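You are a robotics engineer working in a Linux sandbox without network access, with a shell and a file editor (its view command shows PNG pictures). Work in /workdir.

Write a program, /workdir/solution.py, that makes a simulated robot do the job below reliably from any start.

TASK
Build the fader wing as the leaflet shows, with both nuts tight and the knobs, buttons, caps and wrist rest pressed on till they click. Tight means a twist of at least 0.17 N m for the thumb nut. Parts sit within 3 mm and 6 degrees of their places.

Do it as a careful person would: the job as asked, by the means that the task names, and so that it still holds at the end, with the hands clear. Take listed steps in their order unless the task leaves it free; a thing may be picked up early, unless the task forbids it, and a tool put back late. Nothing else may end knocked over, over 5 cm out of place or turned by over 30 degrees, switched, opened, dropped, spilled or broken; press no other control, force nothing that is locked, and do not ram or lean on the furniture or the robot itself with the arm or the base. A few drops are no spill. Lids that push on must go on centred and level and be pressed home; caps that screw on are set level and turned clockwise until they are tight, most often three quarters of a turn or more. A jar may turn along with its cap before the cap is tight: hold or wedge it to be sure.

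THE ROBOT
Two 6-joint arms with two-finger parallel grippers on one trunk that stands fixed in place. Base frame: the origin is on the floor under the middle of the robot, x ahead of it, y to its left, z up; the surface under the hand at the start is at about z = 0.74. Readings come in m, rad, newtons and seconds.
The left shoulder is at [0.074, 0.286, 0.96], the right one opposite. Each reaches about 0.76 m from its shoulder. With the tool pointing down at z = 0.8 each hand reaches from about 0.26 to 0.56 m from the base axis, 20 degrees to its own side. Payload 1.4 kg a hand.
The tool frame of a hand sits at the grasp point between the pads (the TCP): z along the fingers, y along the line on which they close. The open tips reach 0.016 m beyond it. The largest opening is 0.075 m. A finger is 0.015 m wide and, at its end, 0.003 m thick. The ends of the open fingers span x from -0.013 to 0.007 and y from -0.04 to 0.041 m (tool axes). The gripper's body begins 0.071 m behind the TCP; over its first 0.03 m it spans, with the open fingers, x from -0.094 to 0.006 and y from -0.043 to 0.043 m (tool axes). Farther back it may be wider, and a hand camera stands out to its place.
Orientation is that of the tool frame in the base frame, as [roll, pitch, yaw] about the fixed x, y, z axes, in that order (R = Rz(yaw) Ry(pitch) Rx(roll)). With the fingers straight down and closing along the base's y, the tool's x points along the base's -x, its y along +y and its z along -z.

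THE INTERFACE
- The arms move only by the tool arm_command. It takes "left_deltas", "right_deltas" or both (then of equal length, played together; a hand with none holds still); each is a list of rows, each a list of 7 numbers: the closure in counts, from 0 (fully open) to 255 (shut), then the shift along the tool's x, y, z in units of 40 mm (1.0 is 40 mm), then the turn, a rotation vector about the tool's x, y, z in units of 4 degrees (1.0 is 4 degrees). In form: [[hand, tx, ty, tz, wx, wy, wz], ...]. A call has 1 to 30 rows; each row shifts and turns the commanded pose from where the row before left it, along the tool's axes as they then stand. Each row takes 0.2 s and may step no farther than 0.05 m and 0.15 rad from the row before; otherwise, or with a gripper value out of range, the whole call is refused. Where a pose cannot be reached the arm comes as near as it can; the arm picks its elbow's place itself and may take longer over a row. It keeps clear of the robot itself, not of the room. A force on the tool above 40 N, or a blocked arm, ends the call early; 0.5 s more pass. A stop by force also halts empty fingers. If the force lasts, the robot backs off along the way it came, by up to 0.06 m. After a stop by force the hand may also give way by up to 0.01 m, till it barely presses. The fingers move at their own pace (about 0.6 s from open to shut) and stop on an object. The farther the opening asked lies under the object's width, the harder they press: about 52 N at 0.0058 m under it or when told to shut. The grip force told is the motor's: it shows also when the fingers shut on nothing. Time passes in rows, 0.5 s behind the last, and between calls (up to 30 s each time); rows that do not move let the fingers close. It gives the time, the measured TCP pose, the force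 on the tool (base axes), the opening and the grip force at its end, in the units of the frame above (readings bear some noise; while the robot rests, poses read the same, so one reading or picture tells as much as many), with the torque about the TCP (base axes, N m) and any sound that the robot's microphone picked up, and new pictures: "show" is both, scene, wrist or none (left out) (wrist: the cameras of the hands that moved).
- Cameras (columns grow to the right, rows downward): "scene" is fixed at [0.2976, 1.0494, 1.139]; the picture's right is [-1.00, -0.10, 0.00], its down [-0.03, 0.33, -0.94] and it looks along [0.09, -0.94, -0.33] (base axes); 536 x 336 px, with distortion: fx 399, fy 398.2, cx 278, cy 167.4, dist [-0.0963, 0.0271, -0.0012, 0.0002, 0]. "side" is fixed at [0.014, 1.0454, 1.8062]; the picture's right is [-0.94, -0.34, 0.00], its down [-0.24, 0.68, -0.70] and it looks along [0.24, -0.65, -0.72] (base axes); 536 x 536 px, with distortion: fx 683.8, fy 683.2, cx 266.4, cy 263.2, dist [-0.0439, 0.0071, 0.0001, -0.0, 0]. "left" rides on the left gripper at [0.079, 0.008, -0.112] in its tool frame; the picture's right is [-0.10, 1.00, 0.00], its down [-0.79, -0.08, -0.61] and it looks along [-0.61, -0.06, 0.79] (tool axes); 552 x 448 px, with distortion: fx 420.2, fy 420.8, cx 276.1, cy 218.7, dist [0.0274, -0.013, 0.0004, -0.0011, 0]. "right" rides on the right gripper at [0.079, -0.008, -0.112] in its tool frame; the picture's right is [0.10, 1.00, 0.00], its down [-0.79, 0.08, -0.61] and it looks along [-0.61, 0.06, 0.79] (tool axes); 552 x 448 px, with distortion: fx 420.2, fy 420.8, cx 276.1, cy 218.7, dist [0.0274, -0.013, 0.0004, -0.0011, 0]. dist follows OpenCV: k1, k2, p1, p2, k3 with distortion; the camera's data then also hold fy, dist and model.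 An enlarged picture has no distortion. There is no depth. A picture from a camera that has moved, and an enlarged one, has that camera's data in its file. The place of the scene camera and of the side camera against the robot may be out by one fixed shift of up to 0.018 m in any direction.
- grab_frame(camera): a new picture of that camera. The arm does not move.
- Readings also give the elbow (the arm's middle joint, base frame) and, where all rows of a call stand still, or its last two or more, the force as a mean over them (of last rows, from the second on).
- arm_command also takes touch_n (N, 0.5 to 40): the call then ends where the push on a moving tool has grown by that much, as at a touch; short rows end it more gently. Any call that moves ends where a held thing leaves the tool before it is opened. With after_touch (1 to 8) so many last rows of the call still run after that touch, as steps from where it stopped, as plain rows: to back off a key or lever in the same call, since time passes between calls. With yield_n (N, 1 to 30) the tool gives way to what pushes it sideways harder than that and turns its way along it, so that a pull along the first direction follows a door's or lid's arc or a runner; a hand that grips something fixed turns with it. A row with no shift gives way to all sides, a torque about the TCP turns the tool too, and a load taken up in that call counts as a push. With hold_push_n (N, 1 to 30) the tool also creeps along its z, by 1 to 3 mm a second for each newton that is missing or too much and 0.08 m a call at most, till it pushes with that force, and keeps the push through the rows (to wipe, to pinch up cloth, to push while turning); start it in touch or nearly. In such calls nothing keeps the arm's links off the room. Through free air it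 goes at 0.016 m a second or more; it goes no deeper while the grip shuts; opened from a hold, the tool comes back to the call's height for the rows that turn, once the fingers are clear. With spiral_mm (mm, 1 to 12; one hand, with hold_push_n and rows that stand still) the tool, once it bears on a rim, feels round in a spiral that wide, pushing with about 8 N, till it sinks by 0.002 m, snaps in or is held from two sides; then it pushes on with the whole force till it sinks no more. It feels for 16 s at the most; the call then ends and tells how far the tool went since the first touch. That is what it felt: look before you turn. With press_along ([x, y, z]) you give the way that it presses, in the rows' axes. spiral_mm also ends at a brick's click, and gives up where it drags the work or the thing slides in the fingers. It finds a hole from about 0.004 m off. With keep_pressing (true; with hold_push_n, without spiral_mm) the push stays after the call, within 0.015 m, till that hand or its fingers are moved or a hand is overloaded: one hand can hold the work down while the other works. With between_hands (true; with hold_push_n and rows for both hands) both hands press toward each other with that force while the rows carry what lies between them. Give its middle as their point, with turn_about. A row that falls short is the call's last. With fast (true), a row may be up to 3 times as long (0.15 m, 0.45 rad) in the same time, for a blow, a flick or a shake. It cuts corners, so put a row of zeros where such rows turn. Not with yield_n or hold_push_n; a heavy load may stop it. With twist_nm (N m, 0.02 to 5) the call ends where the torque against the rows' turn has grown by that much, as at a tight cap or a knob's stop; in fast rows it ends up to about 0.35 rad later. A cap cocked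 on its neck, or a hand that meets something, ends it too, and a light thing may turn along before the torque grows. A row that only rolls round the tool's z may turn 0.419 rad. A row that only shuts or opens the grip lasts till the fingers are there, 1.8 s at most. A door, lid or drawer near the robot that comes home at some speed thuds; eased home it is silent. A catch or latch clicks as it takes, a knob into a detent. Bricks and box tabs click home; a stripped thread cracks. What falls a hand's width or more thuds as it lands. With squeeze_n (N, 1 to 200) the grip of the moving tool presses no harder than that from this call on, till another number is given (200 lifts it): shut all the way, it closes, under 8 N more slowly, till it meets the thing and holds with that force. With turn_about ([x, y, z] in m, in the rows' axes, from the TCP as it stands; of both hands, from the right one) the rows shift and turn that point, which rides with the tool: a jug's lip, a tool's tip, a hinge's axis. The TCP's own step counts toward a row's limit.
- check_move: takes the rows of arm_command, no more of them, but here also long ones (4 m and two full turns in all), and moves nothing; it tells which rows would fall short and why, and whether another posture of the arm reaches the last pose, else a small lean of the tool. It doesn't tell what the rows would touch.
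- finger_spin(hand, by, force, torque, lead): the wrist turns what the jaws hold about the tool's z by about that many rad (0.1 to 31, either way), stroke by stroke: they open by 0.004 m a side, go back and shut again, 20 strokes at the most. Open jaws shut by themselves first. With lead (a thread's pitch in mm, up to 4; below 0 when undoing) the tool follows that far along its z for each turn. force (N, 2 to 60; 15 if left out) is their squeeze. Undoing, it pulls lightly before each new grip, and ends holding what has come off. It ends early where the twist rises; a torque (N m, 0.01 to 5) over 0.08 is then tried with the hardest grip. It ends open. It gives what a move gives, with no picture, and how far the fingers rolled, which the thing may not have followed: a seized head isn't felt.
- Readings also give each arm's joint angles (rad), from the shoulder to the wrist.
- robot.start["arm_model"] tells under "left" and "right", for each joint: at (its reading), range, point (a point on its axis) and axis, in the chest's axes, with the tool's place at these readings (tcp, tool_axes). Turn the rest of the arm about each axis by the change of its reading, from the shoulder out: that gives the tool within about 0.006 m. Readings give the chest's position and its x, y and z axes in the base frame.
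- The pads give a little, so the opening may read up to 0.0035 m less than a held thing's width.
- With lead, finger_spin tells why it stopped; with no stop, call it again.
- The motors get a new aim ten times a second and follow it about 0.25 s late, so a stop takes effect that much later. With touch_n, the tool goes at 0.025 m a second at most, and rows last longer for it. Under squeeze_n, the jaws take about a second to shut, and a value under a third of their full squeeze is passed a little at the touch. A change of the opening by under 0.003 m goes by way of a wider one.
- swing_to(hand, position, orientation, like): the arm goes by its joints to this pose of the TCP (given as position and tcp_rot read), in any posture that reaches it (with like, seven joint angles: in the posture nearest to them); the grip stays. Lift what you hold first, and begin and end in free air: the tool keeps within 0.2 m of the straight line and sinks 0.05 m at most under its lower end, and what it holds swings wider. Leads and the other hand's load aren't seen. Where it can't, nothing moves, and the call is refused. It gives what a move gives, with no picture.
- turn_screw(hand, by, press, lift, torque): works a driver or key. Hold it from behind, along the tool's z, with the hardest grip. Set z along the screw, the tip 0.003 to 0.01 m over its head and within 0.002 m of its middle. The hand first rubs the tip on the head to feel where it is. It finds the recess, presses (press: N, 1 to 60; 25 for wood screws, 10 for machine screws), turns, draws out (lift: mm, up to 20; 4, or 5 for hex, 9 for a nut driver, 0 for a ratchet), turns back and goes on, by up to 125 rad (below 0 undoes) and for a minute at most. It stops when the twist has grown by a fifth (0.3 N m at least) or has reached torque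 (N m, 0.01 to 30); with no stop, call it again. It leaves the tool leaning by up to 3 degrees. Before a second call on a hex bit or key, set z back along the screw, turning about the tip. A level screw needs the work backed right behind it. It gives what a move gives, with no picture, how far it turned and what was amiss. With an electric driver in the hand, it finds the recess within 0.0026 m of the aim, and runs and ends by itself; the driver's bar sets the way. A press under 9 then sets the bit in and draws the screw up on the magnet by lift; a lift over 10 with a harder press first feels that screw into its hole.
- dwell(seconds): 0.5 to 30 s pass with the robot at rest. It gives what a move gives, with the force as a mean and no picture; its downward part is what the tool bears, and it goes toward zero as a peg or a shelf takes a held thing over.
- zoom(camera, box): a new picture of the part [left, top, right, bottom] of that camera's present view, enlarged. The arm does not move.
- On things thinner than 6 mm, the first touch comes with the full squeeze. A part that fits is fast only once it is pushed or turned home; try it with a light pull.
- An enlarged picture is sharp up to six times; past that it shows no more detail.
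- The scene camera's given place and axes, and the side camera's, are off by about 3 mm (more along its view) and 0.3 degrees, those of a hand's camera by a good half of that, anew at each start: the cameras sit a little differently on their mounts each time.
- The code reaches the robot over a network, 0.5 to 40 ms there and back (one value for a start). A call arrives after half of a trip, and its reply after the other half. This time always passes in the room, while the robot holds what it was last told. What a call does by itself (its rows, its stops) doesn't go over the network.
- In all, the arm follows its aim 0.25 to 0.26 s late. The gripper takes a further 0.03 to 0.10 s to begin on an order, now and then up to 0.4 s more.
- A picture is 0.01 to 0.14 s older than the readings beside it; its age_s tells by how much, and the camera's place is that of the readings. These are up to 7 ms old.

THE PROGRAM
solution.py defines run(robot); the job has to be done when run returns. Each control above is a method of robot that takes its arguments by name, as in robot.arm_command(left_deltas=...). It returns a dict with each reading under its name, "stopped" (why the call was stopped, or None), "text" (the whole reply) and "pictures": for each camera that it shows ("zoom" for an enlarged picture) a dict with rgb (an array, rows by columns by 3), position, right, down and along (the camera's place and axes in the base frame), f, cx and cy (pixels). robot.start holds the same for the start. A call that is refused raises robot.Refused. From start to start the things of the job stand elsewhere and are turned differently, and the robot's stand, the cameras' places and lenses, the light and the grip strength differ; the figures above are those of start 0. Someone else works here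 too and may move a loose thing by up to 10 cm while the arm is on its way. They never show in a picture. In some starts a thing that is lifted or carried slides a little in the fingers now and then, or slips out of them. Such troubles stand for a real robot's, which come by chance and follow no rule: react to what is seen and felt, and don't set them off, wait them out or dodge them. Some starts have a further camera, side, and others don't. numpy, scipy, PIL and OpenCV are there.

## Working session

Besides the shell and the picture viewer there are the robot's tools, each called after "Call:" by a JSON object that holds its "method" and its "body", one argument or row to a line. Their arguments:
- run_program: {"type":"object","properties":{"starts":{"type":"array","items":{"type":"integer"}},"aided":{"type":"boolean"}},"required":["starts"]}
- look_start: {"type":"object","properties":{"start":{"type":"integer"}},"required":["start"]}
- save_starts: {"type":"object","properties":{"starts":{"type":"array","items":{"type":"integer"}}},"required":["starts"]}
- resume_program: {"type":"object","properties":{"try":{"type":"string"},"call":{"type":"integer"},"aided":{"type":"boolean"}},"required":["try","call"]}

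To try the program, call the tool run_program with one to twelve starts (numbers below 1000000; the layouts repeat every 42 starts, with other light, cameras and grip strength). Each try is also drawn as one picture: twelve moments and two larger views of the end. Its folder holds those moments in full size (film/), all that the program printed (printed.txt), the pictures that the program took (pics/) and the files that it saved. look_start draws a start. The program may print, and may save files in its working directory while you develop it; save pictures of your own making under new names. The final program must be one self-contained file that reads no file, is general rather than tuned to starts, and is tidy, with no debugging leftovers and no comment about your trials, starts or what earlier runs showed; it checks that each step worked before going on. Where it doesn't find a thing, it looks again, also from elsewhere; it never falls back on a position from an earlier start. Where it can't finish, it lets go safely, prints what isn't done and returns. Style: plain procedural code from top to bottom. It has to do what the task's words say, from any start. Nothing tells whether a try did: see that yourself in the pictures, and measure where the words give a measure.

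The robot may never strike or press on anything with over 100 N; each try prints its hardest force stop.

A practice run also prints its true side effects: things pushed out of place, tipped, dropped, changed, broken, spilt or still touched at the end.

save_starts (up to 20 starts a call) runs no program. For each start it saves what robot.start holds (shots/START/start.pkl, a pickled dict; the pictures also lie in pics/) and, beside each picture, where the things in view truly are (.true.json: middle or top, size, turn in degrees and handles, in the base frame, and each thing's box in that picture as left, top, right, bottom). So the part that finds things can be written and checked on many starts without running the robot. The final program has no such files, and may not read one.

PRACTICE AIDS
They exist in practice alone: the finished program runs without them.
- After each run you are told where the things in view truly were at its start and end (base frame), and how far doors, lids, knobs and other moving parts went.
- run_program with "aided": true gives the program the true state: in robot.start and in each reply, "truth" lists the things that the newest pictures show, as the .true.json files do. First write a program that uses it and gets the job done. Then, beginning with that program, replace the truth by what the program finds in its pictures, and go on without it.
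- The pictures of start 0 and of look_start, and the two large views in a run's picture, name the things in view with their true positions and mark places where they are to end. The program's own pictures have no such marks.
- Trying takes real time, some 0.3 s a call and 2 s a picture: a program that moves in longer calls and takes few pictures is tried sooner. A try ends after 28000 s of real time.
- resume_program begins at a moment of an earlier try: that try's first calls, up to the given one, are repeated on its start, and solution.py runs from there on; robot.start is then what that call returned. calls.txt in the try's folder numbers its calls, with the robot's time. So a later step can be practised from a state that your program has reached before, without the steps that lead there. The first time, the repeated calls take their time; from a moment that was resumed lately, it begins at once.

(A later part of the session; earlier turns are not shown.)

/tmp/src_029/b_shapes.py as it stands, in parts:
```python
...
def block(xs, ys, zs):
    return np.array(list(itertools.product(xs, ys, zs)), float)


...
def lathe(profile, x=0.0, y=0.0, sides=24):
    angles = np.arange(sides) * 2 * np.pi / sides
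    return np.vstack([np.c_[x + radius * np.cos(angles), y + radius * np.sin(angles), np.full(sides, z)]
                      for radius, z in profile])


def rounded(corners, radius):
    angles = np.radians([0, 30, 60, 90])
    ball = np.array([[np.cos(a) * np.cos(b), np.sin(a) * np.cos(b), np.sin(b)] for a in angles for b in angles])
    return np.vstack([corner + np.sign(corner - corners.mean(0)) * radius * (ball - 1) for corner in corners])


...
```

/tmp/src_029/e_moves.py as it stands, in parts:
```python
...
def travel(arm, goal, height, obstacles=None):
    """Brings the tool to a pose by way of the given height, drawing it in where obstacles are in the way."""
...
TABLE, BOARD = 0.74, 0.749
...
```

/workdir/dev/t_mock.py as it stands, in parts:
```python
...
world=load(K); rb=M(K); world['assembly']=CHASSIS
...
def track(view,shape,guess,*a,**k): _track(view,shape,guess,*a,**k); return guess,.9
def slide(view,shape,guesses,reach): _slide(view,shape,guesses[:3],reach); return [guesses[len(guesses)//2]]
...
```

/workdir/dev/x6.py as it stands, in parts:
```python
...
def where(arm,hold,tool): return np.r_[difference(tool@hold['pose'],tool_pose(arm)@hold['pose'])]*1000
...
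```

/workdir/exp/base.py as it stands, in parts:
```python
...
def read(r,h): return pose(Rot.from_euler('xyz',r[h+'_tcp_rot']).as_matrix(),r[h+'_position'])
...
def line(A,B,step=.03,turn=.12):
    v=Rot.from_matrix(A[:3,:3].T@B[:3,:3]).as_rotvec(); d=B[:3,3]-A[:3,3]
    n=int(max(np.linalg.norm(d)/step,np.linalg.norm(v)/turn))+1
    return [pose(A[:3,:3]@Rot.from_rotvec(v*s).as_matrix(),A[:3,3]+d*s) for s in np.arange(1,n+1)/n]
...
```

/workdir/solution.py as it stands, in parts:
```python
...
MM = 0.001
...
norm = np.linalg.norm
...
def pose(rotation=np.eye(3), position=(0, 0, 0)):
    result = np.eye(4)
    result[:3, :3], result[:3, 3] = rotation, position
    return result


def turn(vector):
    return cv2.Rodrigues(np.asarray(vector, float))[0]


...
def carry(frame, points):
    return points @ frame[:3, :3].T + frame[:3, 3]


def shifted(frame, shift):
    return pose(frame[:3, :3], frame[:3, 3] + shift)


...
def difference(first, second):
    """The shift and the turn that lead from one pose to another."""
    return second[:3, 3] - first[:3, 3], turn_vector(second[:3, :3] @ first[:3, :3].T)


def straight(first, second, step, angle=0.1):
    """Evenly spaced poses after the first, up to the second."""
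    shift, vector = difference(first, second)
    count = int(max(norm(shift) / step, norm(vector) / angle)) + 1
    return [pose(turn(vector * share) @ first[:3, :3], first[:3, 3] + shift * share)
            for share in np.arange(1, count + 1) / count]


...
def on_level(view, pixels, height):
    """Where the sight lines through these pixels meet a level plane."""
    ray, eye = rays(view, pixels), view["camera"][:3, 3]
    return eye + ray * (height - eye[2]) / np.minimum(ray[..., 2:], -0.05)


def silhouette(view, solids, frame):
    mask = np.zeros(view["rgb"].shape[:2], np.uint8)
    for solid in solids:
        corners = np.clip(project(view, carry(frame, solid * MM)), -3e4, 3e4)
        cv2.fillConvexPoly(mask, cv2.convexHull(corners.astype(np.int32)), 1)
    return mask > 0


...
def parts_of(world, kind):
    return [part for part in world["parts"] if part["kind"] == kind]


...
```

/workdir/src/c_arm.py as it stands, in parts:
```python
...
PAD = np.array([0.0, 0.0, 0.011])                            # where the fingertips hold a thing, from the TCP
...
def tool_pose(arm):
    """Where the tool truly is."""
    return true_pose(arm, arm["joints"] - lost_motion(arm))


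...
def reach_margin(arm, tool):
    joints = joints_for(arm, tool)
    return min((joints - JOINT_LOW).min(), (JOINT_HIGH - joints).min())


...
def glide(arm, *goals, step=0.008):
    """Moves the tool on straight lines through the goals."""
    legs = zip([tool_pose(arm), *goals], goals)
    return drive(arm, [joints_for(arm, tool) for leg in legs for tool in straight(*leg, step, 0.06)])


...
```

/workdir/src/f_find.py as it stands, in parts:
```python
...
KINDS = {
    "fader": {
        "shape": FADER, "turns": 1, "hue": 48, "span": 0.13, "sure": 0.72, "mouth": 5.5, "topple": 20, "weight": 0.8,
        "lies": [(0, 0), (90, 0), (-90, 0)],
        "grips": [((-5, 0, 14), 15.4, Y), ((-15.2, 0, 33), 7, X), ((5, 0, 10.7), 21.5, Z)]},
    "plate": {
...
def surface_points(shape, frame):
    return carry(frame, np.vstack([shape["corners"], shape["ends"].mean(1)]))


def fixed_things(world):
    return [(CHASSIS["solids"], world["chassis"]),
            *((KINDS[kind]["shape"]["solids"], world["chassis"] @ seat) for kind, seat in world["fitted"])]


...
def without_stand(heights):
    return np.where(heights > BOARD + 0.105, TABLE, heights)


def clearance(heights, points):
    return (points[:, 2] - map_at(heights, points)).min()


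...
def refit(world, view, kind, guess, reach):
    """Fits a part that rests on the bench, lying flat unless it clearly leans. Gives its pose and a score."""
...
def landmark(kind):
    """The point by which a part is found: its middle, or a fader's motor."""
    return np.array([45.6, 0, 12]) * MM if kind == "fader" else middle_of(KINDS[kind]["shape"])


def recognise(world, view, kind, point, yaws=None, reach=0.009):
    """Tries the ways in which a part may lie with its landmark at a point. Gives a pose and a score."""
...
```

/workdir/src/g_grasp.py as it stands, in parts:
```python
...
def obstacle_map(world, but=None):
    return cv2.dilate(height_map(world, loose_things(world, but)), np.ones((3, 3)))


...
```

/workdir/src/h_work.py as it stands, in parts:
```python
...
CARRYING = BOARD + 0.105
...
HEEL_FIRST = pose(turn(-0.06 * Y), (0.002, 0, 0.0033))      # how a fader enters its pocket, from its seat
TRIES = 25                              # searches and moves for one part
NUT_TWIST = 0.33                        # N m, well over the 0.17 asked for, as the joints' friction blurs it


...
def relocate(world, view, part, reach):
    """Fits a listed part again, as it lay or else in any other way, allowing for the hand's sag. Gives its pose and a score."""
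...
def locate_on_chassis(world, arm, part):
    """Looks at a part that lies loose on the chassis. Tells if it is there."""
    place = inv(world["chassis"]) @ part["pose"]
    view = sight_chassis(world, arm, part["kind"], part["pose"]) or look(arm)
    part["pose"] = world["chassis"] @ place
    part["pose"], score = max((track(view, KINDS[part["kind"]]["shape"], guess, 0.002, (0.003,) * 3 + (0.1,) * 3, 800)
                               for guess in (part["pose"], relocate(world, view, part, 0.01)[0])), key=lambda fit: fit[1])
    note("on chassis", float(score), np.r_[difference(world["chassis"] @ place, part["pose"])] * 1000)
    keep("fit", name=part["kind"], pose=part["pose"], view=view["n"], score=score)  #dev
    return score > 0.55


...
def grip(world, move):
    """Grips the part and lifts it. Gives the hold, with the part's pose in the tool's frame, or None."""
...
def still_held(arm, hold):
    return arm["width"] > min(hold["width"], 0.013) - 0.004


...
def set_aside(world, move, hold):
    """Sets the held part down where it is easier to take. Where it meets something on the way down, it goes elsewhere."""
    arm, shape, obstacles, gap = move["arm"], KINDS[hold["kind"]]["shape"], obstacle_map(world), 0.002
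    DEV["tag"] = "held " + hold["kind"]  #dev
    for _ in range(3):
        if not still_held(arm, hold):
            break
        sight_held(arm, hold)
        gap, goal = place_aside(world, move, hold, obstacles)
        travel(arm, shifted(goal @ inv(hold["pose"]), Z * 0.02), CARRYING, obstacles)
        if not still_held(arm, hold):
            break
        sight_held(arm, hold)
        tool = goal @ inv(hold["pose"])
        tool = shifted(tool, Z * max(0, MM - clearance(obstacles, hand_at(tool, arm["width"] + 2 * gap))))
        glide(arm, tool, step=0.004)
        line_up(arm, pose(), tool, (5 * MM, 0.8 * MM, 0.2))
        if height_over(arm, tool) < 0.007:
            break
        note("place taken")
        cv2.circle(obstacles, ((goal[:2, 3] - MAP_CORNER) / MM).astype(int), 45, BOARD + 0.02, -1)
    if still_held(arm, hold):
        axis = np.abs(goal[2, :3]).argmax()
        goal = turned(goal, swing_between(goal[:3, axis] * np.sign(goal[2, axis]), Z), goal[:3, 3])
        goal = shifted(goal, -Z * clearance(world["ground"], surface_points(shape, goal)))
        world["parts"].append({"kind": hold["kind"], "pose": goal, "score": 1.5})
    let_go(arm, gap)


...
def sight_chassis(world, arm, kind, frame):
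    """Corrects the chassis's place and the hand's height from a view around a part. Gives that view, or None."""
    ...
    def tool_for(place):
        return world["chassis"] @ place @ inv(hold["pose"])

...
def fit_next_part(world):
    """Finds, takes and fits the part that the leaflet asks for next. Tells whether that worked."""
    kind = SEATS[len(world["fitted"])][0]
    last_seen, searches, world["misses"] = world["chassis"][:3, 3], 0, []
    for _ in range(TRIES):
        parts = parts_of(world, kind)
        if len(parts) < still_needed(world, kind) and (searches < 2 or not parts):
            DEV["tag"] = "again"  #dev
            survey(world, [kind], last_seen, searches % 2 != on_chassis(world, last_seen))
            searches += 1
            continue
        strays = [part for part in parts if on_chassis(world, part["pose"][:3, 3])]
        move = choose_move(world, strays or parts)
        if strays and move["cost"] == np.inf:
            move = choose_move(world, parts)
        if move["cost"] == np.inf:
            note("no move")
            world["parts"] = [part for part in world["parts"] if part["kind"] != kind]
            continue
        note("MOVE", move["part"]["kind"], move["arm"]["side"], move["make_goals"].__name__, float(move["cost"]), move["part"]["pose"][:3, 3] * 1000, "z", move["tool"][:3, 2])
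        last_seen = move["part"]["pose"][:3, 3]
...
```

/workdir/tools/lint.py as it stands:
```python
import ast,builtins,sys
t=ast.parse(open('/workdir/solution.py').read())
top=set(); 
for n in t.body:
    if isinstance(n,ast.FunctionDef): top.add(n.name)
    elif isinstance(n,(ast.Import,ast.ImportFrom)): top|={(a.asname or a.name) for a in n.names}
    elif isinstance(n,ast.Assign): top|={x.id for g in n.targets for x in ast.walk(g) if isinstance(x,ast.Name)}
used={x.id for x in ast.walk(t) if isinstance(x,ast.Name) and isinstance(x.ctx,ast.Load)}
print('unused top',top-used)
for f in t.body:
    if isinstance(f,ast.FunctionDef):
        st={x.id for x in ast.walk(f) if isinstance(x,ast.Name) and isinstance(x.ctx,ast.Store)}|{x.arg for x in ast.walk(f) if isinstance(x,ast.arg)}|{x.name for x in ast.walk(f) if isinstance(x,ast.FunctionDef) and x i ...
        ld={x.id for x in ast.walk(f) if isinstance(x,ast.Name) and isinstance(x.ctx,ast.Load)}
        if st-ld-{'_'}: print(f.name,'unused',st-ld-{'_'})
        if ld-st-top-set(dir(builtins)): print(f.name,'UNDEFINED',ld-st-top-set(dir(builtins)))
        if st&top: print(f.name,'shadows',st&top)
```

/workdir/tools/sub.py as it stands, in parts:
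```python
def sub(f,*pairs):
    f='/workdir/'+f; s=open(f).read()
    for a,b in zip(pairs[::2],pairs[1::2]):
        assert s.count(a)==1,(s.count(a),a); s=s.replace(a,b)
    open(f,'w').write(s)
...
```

```bash
cd /workdir && for f in src/*.py; do grep -v '#dev$' $f | grep -v '^\s*note(' | awk -v f=${f:4:1} 'length>120{print f":"$0}'; done
```

```text
b:        rings = [block((heel, toe), (side * opening / 2, side * (opening / 2 + thick)), [z]) for heel, thick, z in sections]
b:                   lathe([(3.9, 27.1), (3.9, 35.5)], 99, y, 12), lathe([(2.9, 35.5), (2.9, 46.8), (1.5, 48.3)], 99, y, 12)]
b:PLATE = make_shape([block((-109.4, 109.2), (-106.2, 106.2), (0, 2.4)), rounded(block((3.7, 20.4), (-76, 76), (0, 19.1)), 1.5)],
b:REST = make_shape([np.vstack([block((-13, 13), (-100, 100), [0]), rounded(block((-13, 13), (-100, 100), (11, 20.9)), 4)])],
b:BOARD_RIMS = [(X, block((-159.6, 159.6), range(-385, 386, 2), [-1.5])), (Y, block(range(-145, 146, 2), (-399.6, 399.6), [-1.5]))]
c:    """How far the hand is from the trunk's stand and the arm's foot, by the readings, as the robot itself reckons it."""
e:    poses = straight(start, above[0], 0.02) + max(routes, key=lambda route: route[0])[1] + straight(above[1], goal, 0.015)
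e:    guesses = [pose(turn(Z * yaw * DEGREE), middle + shift) for shift in block(*[(-0.08, 0, 0.08)] * 2, [0]) for yaw in yaws]
f:    things = [(ROBOT_STAND, front_of_stand), (BENCH, world["bench"]), (LEAFLET_STAND, world["leaflet"]), *fixed_things(world), *things]
f:    fits = [(*refit(world, view, kind, guess @ pose(position=Y * shift * MM), 0.003), abs(shift)) for shift in KINDS[kind]["alike"]]
f:    return np.sum((np.abs((hues - hue + 180) % 360 - 180) < 24) & (strength > (0.45 if hue < 90 else 0.25))) / (len(hues) + 1)
f:        guesses = [stand(world, view, shape, pose(rotation, point - rotation @ landmark(kind))) for rotation in rotations]
f:    """A box on its side is taken to point away from the board, as one that toppled off it does, till it shows otherwise."""
f:    points = on_level(view, view["centre"] - [0, 60], BOARD + 0.004) + np.stack(np.meshgrid(steps, steps, 0), -1)[:, :, 0]
f:        total += np.log(np.clip(cv2.dilate(maps[k % 8] * shown, cv2.line(np.zeros((33, 33), np.uint8), *ends, 1)), 0.02, 0.4))
f:    darker = cv2.morphologyEx(np.where(shown, level, level[shown > 0].max(initial=0)), cv2.MORPH_BLACKHAT, np.ones((45, 45)))
f:    twins = [part for part in world["parts"] if norm(middle_of(KINDS[part["kind"]]["shape"], part["pose"]) - middle) < 0.011]
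f:        likely = [kind for kind in KINDS if wanted(kind) and KINDS[kind]["span"] < 0.1 and coloured_as(view, kind, middle)]
g:            tool = pose(turn(Z * 2 * np.pi * step / turns)) @ pose(axes, (point + end_in_view - back * ahead) * MM - axes @ PAD)
g:            grasps.append({"tool": tool, "width": width * MM, "cost": 0.04 * back * min(back, 4) + 0.4 * number + 2 * (width < 10)})
g:    """The poses from which an arm can grip a part. A skew rolls, turns, shifts and lifts the hand off the square grip."""
g:                tried = sum(norm(np.r_[difference(tool, other)] / np.repeat([0.02, 0.2], 3)) < 1 for other in arm["shunned"])
g:                cost += grasp["cost"] + np.abs([roll, yaw, shift, lift, square[2, 1], tried]) @ [5, 3.5, 0.01 / span, 0.5, 2, 1.5]
g:    """The next move toward fitting one of the parts: to its seat, else to a better place, else clearing its neighbours."""
h:    return max((refit(world, view, part["kind"], guess, 0.0015 + span / 80) for guess in slide(view, shape, guesses, reach)[:2]),
h:    """Fits a listed part again, as it lay or else in any other way, allowing for the hand's sag. Gives its pose and a score."""
h:            other = recognise(world, seen, kind, carry(frame if score > 0.5 else part["pose"], landmark(kind)), yaws, reach)
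h:                               for guess in (part["pose"], relocate(world, view, part, 0.01)[0])), key=lambda fit: fit[1])
h:        frame, score = relocate(world, {**view, "heights": cv2.dilate(without_stand(world["ground"]), np.ones((11, 11)))}, part, reach)
h:        goal = shifted(goal, -Z * min(clearance(world["ground"], surface_points(KINDS[hold["kind"]]["shape"], goal)), 0))
h:    """Sets the held part down where it is easier to take. Where it meets something on the way down, it goes elsewhere."""
h:        seen, score = max((track(beside, world["assembly"], guess, 0.004, (0.004, 0.004, 0.002, 0.003, 0.003, 0.01), 2500)
h:    view["covered"] |= silhouette(view, KINDS[hold["kind"]]["shape"]["solids"], shifted(view["tool"] @ hold["pose"], -Z * MM))
h:    if not still_held(arm, hold) or not (kind == "plate" or sight_chassis(world, arm, kind, tool_pose(arm) @ hold["pose"])):
h:    if reach_margin(arm, tool_for(seat)) < 0 or room < -0.003 or norm(difference(tool_pose(arm), tool_for(seat))[1]) > 0.4:
h:        glide(arm, shifted(tool_for(entry), Z * max(0.012, 0.028 - mouth)), shifted(tool_for(entry), (0.002, 0, 0.005)), step=0.006)
h:    """Carries the held part to its seat and works it in. Tells whether it went in, or at least holds against a light pull."""
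h:    if not any(still_held(arm, hold) and travel(arm, above_seat, CARRYING + 0.015, obstacle_map(world)) for _ in range(2)):
h:    frame, score = max((track(view, shape, world["chassis"] @ seat @ lie, 0.002, (0.0004, 0.0004, 0.004, 0.02, 0.02, 0.03), 800)
```

```bash
cd /workdir && cp -r src /tmp/src_031 && python3 - <<'E'
exec(open('tools/sub.py').read())
sub('src/b_shapes.py',
'''[z]) for heel, thick, z in sections]''','''[z])
                 for heel, thick, z in sections]''',
'''99, y, 12), lathe([(2.9, 35.5),''','''99, y, 12),
                   lathe([(2.9, 35.5),''',
'''(0, 2.4)), rounded(block((3.7''','''(0, 2.4)),
                    rounded(block((3.7''',
'''[0]), rounded(block((-13, 13)''','''[0]),
                              rounded(block((-13, 13)''',
'''[-1.5])), (Y, block(''','''[-1.5])),
              (Y, block(''')
sub('src/c_arm.py','''the arm's foot, by the readings, as the robot itself reckons it."""''','''the arm's foot, as the robot itself reckons it."""''')
sub('src/e_moves.py',
'''    poses = straight(start, above[0], 0.02) + max(routes, key=lambda route: route[0])[1] + straight(above[1], goal, 0.015)
''','''    across = max(routes, key=lambda route: route[0])[1]
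    poses = straight(start, above[0], 0.02) + across + straight(above[1], goal, 0.015)
''',
'''middle + shift) for shift in block(*[(-0.08''','''middle + shift)
               for shift in block(*[(-0.08''')
sub('src/f_find.py',
'''world["leaflet"]), *fixed_things(world), *things]''','''world["leaflet"]),
              *fixed_things(world), *things]''',
'''abs(shift)) for shift in KINDS''','''abs(shift))
            for shift in KINDS''',
'''    return np.sum((np.abs((hues - hue + 180) % 360 - 180) < 24) & (strength > (0.45 if hue < 90 else 0.25))) / (len(hues) + 1)
''','''    alike = np.abs((hues - hue + 180) % 360 - 180) < 24
    return np.sum(alike & (strength > (0.45 if hue < 90 else 0.25))) / (len(hues) + 1)
''',
'''landmark(kind))) for rotation in rotations]''','''landmark(kind)))
                   for rotation in rotations]''',
'''as one that toppled off it does, till it shows otherwise."""''','''as one that toppled off it does."""''',
'''is taken to point away''','''is first taken to point away''',
'''    points = on_level(view, view["centre"] - [0, 60], BOARD + 0.004) + np.stack(np.meshgrid(steps, steps, 0), -1)[:, :, 0]
''','''    middle = on_level(view, view["centre"] - [0, 60], BOARD + 0.004)
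    points = middle + np.stack(np.meshgrid(steps, steps, 0), -1)[:, :, 0]
''',
'''        total += np.log(np.clip(cv2.dilate(maps[k % 8] * shown, cv2.line(np.zeros((33, 33), np.uint8), *ends, 1)), 0.02, 0.4))
''','''        spoke = cv2.line(np.zeros((33, 33), np.uint8), *ends, 1)
        total += np.log(np.clip(cv2.dilate(maps[k % 8] * shown, spoke), 0.02, 0.4))
''',
'''    darker = cv2.morphologyEx(np.where(shown, level, level[shown > 0].max(initial=0)), cv2.MORPH_BLACKHAT, np.ones((45, 45)))
''','''    level = np.where(shown, level, level[shown > 0].max(initial=0))
    darker = cv2.morphologyEx(level, cv2.MORPH_BLACKHAT, np.ones((45, 45)))
''',
'''    twins = [part for part in world["parts"] if norm(''','''    twins = [part for part in world["parts"]
             if norm(''',
'''        likely = [kind for kind in KINDS if wanted''','''        likely = [kind for kind in KINDS
                  if wanted''')
sub('src/g_grasp.py',
'''            tool = pose(turn(Z * 2 * np.pi * step / turns)) @ pose(axes, (point + end_in_view - back * ahead) * MM - axes @ PAD)
            grasps.append({"tool": tool, "width": width * MM, "cost": 0.04 * back * min(back, 4) + 0.4 * number + 2 * (width < 10)})
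''','''            tool = pose(axes, (point + end_in_view - back * ahead) * MM - axes @ PAD)
            grasps.append({"tool": pose(turn(Z * 2 * np.pi * step / turns)) @ tool, "width": width * MM,
                           "cost": 0.04 * back * min(back, 4) + 0.4 * number + 2 * (width < 10)})
''',
'''A skew rolls, turns, shifts and lifts the hand off the square grip."""''','''A skew moves the hand off the square grip."""''',
'''< 1 for other in arm["shunned"])
                cost += grasp["cost"] + np.abs([roll, yaw, shift, lift, square[2, 1], tried]) @ [5, 3.5, 0.01 / span, 0.5, 2, 1.5]
''','''< 1
                            for other in arm["shunned"])
                cost += grasp["cost"] + 1.5 * tried
                cost += np.abs([roll, yaw, shift, lift, square[2, 1]]) @ [5, 3.5, 0.01 / span, 0.5, 2]
''',
'''else to a better place, else clearing its neighbours."""''','''else to a better place, else making room."""''')
sub('src/h_work.py',
'''    return max((refit(world, view, part["kind"], guess, 0.0015 + span / 80) for guess in slide(view, shape, guesses, reach)[:2]),
               key=lambda fit: fit[1])
''','''    return max((refit(world, view, part["kind"], guess, 0.0015 + span / 80)
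                for guess in slide(view, shape, guesses, reach)[:2]), key=lambda fit: fit[1])
''',
'''as it lay or else in any other way, allowing for the hand's sag. Gives its pose and a score."""''','''as it lay or in any other way, allowing for the hand's sag. Gives pose and score."""''',
'''            other = recognise(world, seen, kind, carry(frame if score > 0.5 else part["pose"], landmark(kind)), yaws, reach)
''','''            point = carry(frame if score > 0.5 else part["pose"], landmark(kind))
            other = recognise(world, seen, kind, point, yaws, reach)
''',
'''    part["pose"], score = max((track(view, KINDS[part["kind"]]["shape"], guess, 0.002, (0.003,) * 3 + (0.1,) * 3, 800)
                               for guess in (part["pose"], relocate(world, view, part, 0.01)[0])), key=lambda fit: fit[1])
''','''    guesses = part["pose"], relocate(world, view, part, 0.01)[0]
    part["pose"], score = max((track(view, KINDS[part["kind"]]["shape"], guess, 0.002, (0.003,) * 3 + (0.1,) * 3, 800)
                               for guess in guesses), key=lambda fit: fit[1])
''',
'''        frame, score = relocate(world, {**view, "heights": cv2.dilate(without_stand(world["ground"]), np.ones((11, 11)))}, part, reach)
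''','''        heights = cv2.dilate(without_stand(world["ground"]), np.ones((11, 11)))
        frame, score = relocate(world, {**view, "heights": heights}, part, reach)
''',
'''        goal = shifted(goal, -Z * min(clearance(world["ground"], surface_points(KINDS[hold["kind"]]["shape"], goal)), 0))
''','''        height = clearance(world["ground"], surface_points(KINDS[hold["kind"]]["shape"], goal))
        goal = shifted(goal, -Z * min(height, 0))
''',
'''Where it meets something on the way down, it goes elsewhere."""''','''If it meets something there, it goes elsewhere."""''',
'''        seen, score = max((track(beside, world["assembly"], guess, 0.004, (0.004, 0.004, 0.002, 0.003, 0.003, 0.01), 2500)
                           for guess in guesses), key=lambda fit: fit[1])
''','''        slack = 0.004, 0.004, 0.002, 0.003, 0.003, 0.01
        seen, score = max((track(beside, world["assembly"], guess, 0.004, slack, 2500) for guess in guesses),
                          key=lambda fit: fit[1])
''',
'''    view["covered"] |= silhouette(view, KINDS[hold["kind"]]["shape"]["solids"], shifted(view["tool"] @ hold["pose"], -Z * MM))
''','''    held = shifted(view["tool"] @ hold["pose"], -Z * MM)
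    view["covered"] |= silhouette(view, KINDS[hold["kind"]]["shape"]["solids"], held)
''',
'''    if not still_held(arm, hold) or not (kind == "plate" or sight_chassis(world, arm, kind, tool_pose(arm) @ hold["pose"])):
        return None
''','''    if not still_held(arm, hold):
        return None
    if kind != "plate" and not sight_chassis(world, arm, kind, tool_pose(arm) @ hold["pose"]):
        return None
''',
'''    if reach_margin(arm, tool_for(seat)) < 0 or room < -0.003 or norm(difference(tool_pose(arm), tool_for(seat))[1]) > 0.4:
''','''    swing = norm(difference(tool_pose(arm), tool_for(seat))[1])
    if reach_margin(arm, tool_for(seat)) < 0 or room < -0.003 or swing > 0.4:
''',
'''        glide(arm, shifted(tool_for(entry), Z * max(0.012, 0.028 - mouth)), shifted(tool_for(entry), (0.002, 0, 0.005)), step=0.006)
''','''        high = shifted(tool_for(entry), Z * max(0.012, 0.028 - mouth))
        glide(arm, high, shifted(tool_for(entry), (0.002, 0, 0.005)), step=0.006)
''',
'''Tells whether it went in, or at least holds against a light pull."""''','''Tells whether it went in or holds against a light pull."""''',
'''    if not any(still_held(arm, hold) and travel(arm, above_seat, CARRYING + 0.015, obstacle_map(world)) for _ in range(2)):
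''','''    obstacles = obstacle_map(world)
    if not any(still_held(arm, hold) and travel(arm, above_seat, CARRYING + 0.015, obstacles) for _ in range(2)):
''',
'''    frame, score = max((track(view, shape, world["chassis"] @ seat @ lie, 0.002, (0.0004, 0.0004, 0.004, 0.02, 0.02, 0.03), 800)
                        for lie in lies), key=lambda fit: fit[1])
''','''    slack = 0.0004, 0.0004, 0.004, 0.02, 0.02, 0.03
    frame, score = max((track(view, shape, world["chassis"] @ seat @ lie, 0.002, slack, 800) for lie in lies),
                       key=lambda fit: fit[1])
''')
E
tools/build.sh final; awk 'length>120{print NR": "length}' solution.py; python3 tools/lint.py; cat dev/t_mock.py | head -40; timeout 200 python3 dev/t_mock.py 0 | grep -i "====\|error\|Trace" | tail -5
```

```text
1976 solution.py
unused top {'run'}
seat_goals unused {'arm', 'obstacles', 'part'}
import sys; K=int(sys.argv[1]); sys.argv=sys.argv[:1]
exec(open('/workdir/dev/t_plan.py').read())
src=open('/workdir/tools/dry.py').read().split('os.makedirs')[0]; exec(src)
class M(R):
    def arm_command(s,**k):
        r=R.arm_command(s,**k); r['stopped']=None; r['text']=''; r['heard']='snap' if DEV.get('pressing') else ''
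        for h in('left','right'):
            if h+'_deltas' in k: r[h+'_gripper_width']=max(.075*(1-k[h+'_deltas'][-1][0]/255),.014)
        return r
    def finger_spin(s,**k): return {**s.r,'stopped':'x','text':'spin'}
world=load(K); rb=M(K); world['assembly']=CHASSIS
for s in('left','right'): world[s]['robot']=rb
FRICTION=FRICTION*0+1e-5
_set_load=set_load
def set_load(arm,n): _set_load(arm,0); arm['friction']=FRICTION; arm['droop']*=0
_track,_slide,_refit=track,slide,refit
def track(view,shape,guess,*a,**k): _track(view,shape,guess,*a,**k); return guess,.9
def slide(view,shape,guesses,reach): _slide(view,shape,guesses[:3],reach); return [guesses[len(guesses)//2]]
def refit(world,view,kind,guess,reach): _refit(world,view,kind,guess,reach); return guess,.9
_nudge=nudge
def nudge(arm,change): send(arm,[arm['aim']+change])
def survey(*a): pass
_ph=press_home
def press_home(*a): DEV['pressing']=1; _ph(*a); DEV['pressing']=0
TRIES=3
VERB=1; DEV['tries']=6
for kind,place in SEATS:
    print('====',kind)
    if not parts_of(world,kind) or not fit_next_part(world):
        print('FAILED'); world['fitted'].append((kind,pose(position=np.array(place)*MM)))
print(rb.calls,rb.rows,rb.pics)
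==== cap
==== cap
==== cap
==== cap
==== wrist rest
```

```bash
cd /workdir && python3 - <<'E'
exec(open('tools/sub.py').read())
sub('src/h_work.py',
'''TRIES = 25                              # searches and moves for one part
''','''TRIES = 25                              # searches and moves for one part
SEARCHES = 6                            # searches after which a part counts as lost
''',
'''            searches += 1
''','''            searches += 1
            if searches >= SEARCHES and not parts_of(world, kind):
                return False
''')
E
tools/build.sh final; python3 tools/lint.py; grep -n "open(\|import \|print(" solution.py; md5sum solution.py; cp solution.py /tmp/final_032.py; rm -rf /tmp/src_032; cp -r src /tmp/src_032; ls STOP 2>/dev/null
```

```text
1979 solution.py
unused top {'run'}
seat_goals unused {'arm', 'part', 'obstacles'}
5:import contextlib
6:import functools
7:import itertools
9:import cv2
10:import numpy as np
11:from scipy.optimize import least_squares
12:from scipy.spatial import ConvexHull
13:from scipy.spatial.transform import Rotation
1973:        print("Can't go on:", trouble)
1979:    print("Not fitted: " + ", ".join(left_over) if left_over else "The fader wing is built.")
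661f73a74d06f589a4095758b3e0c59a  solution.py
```

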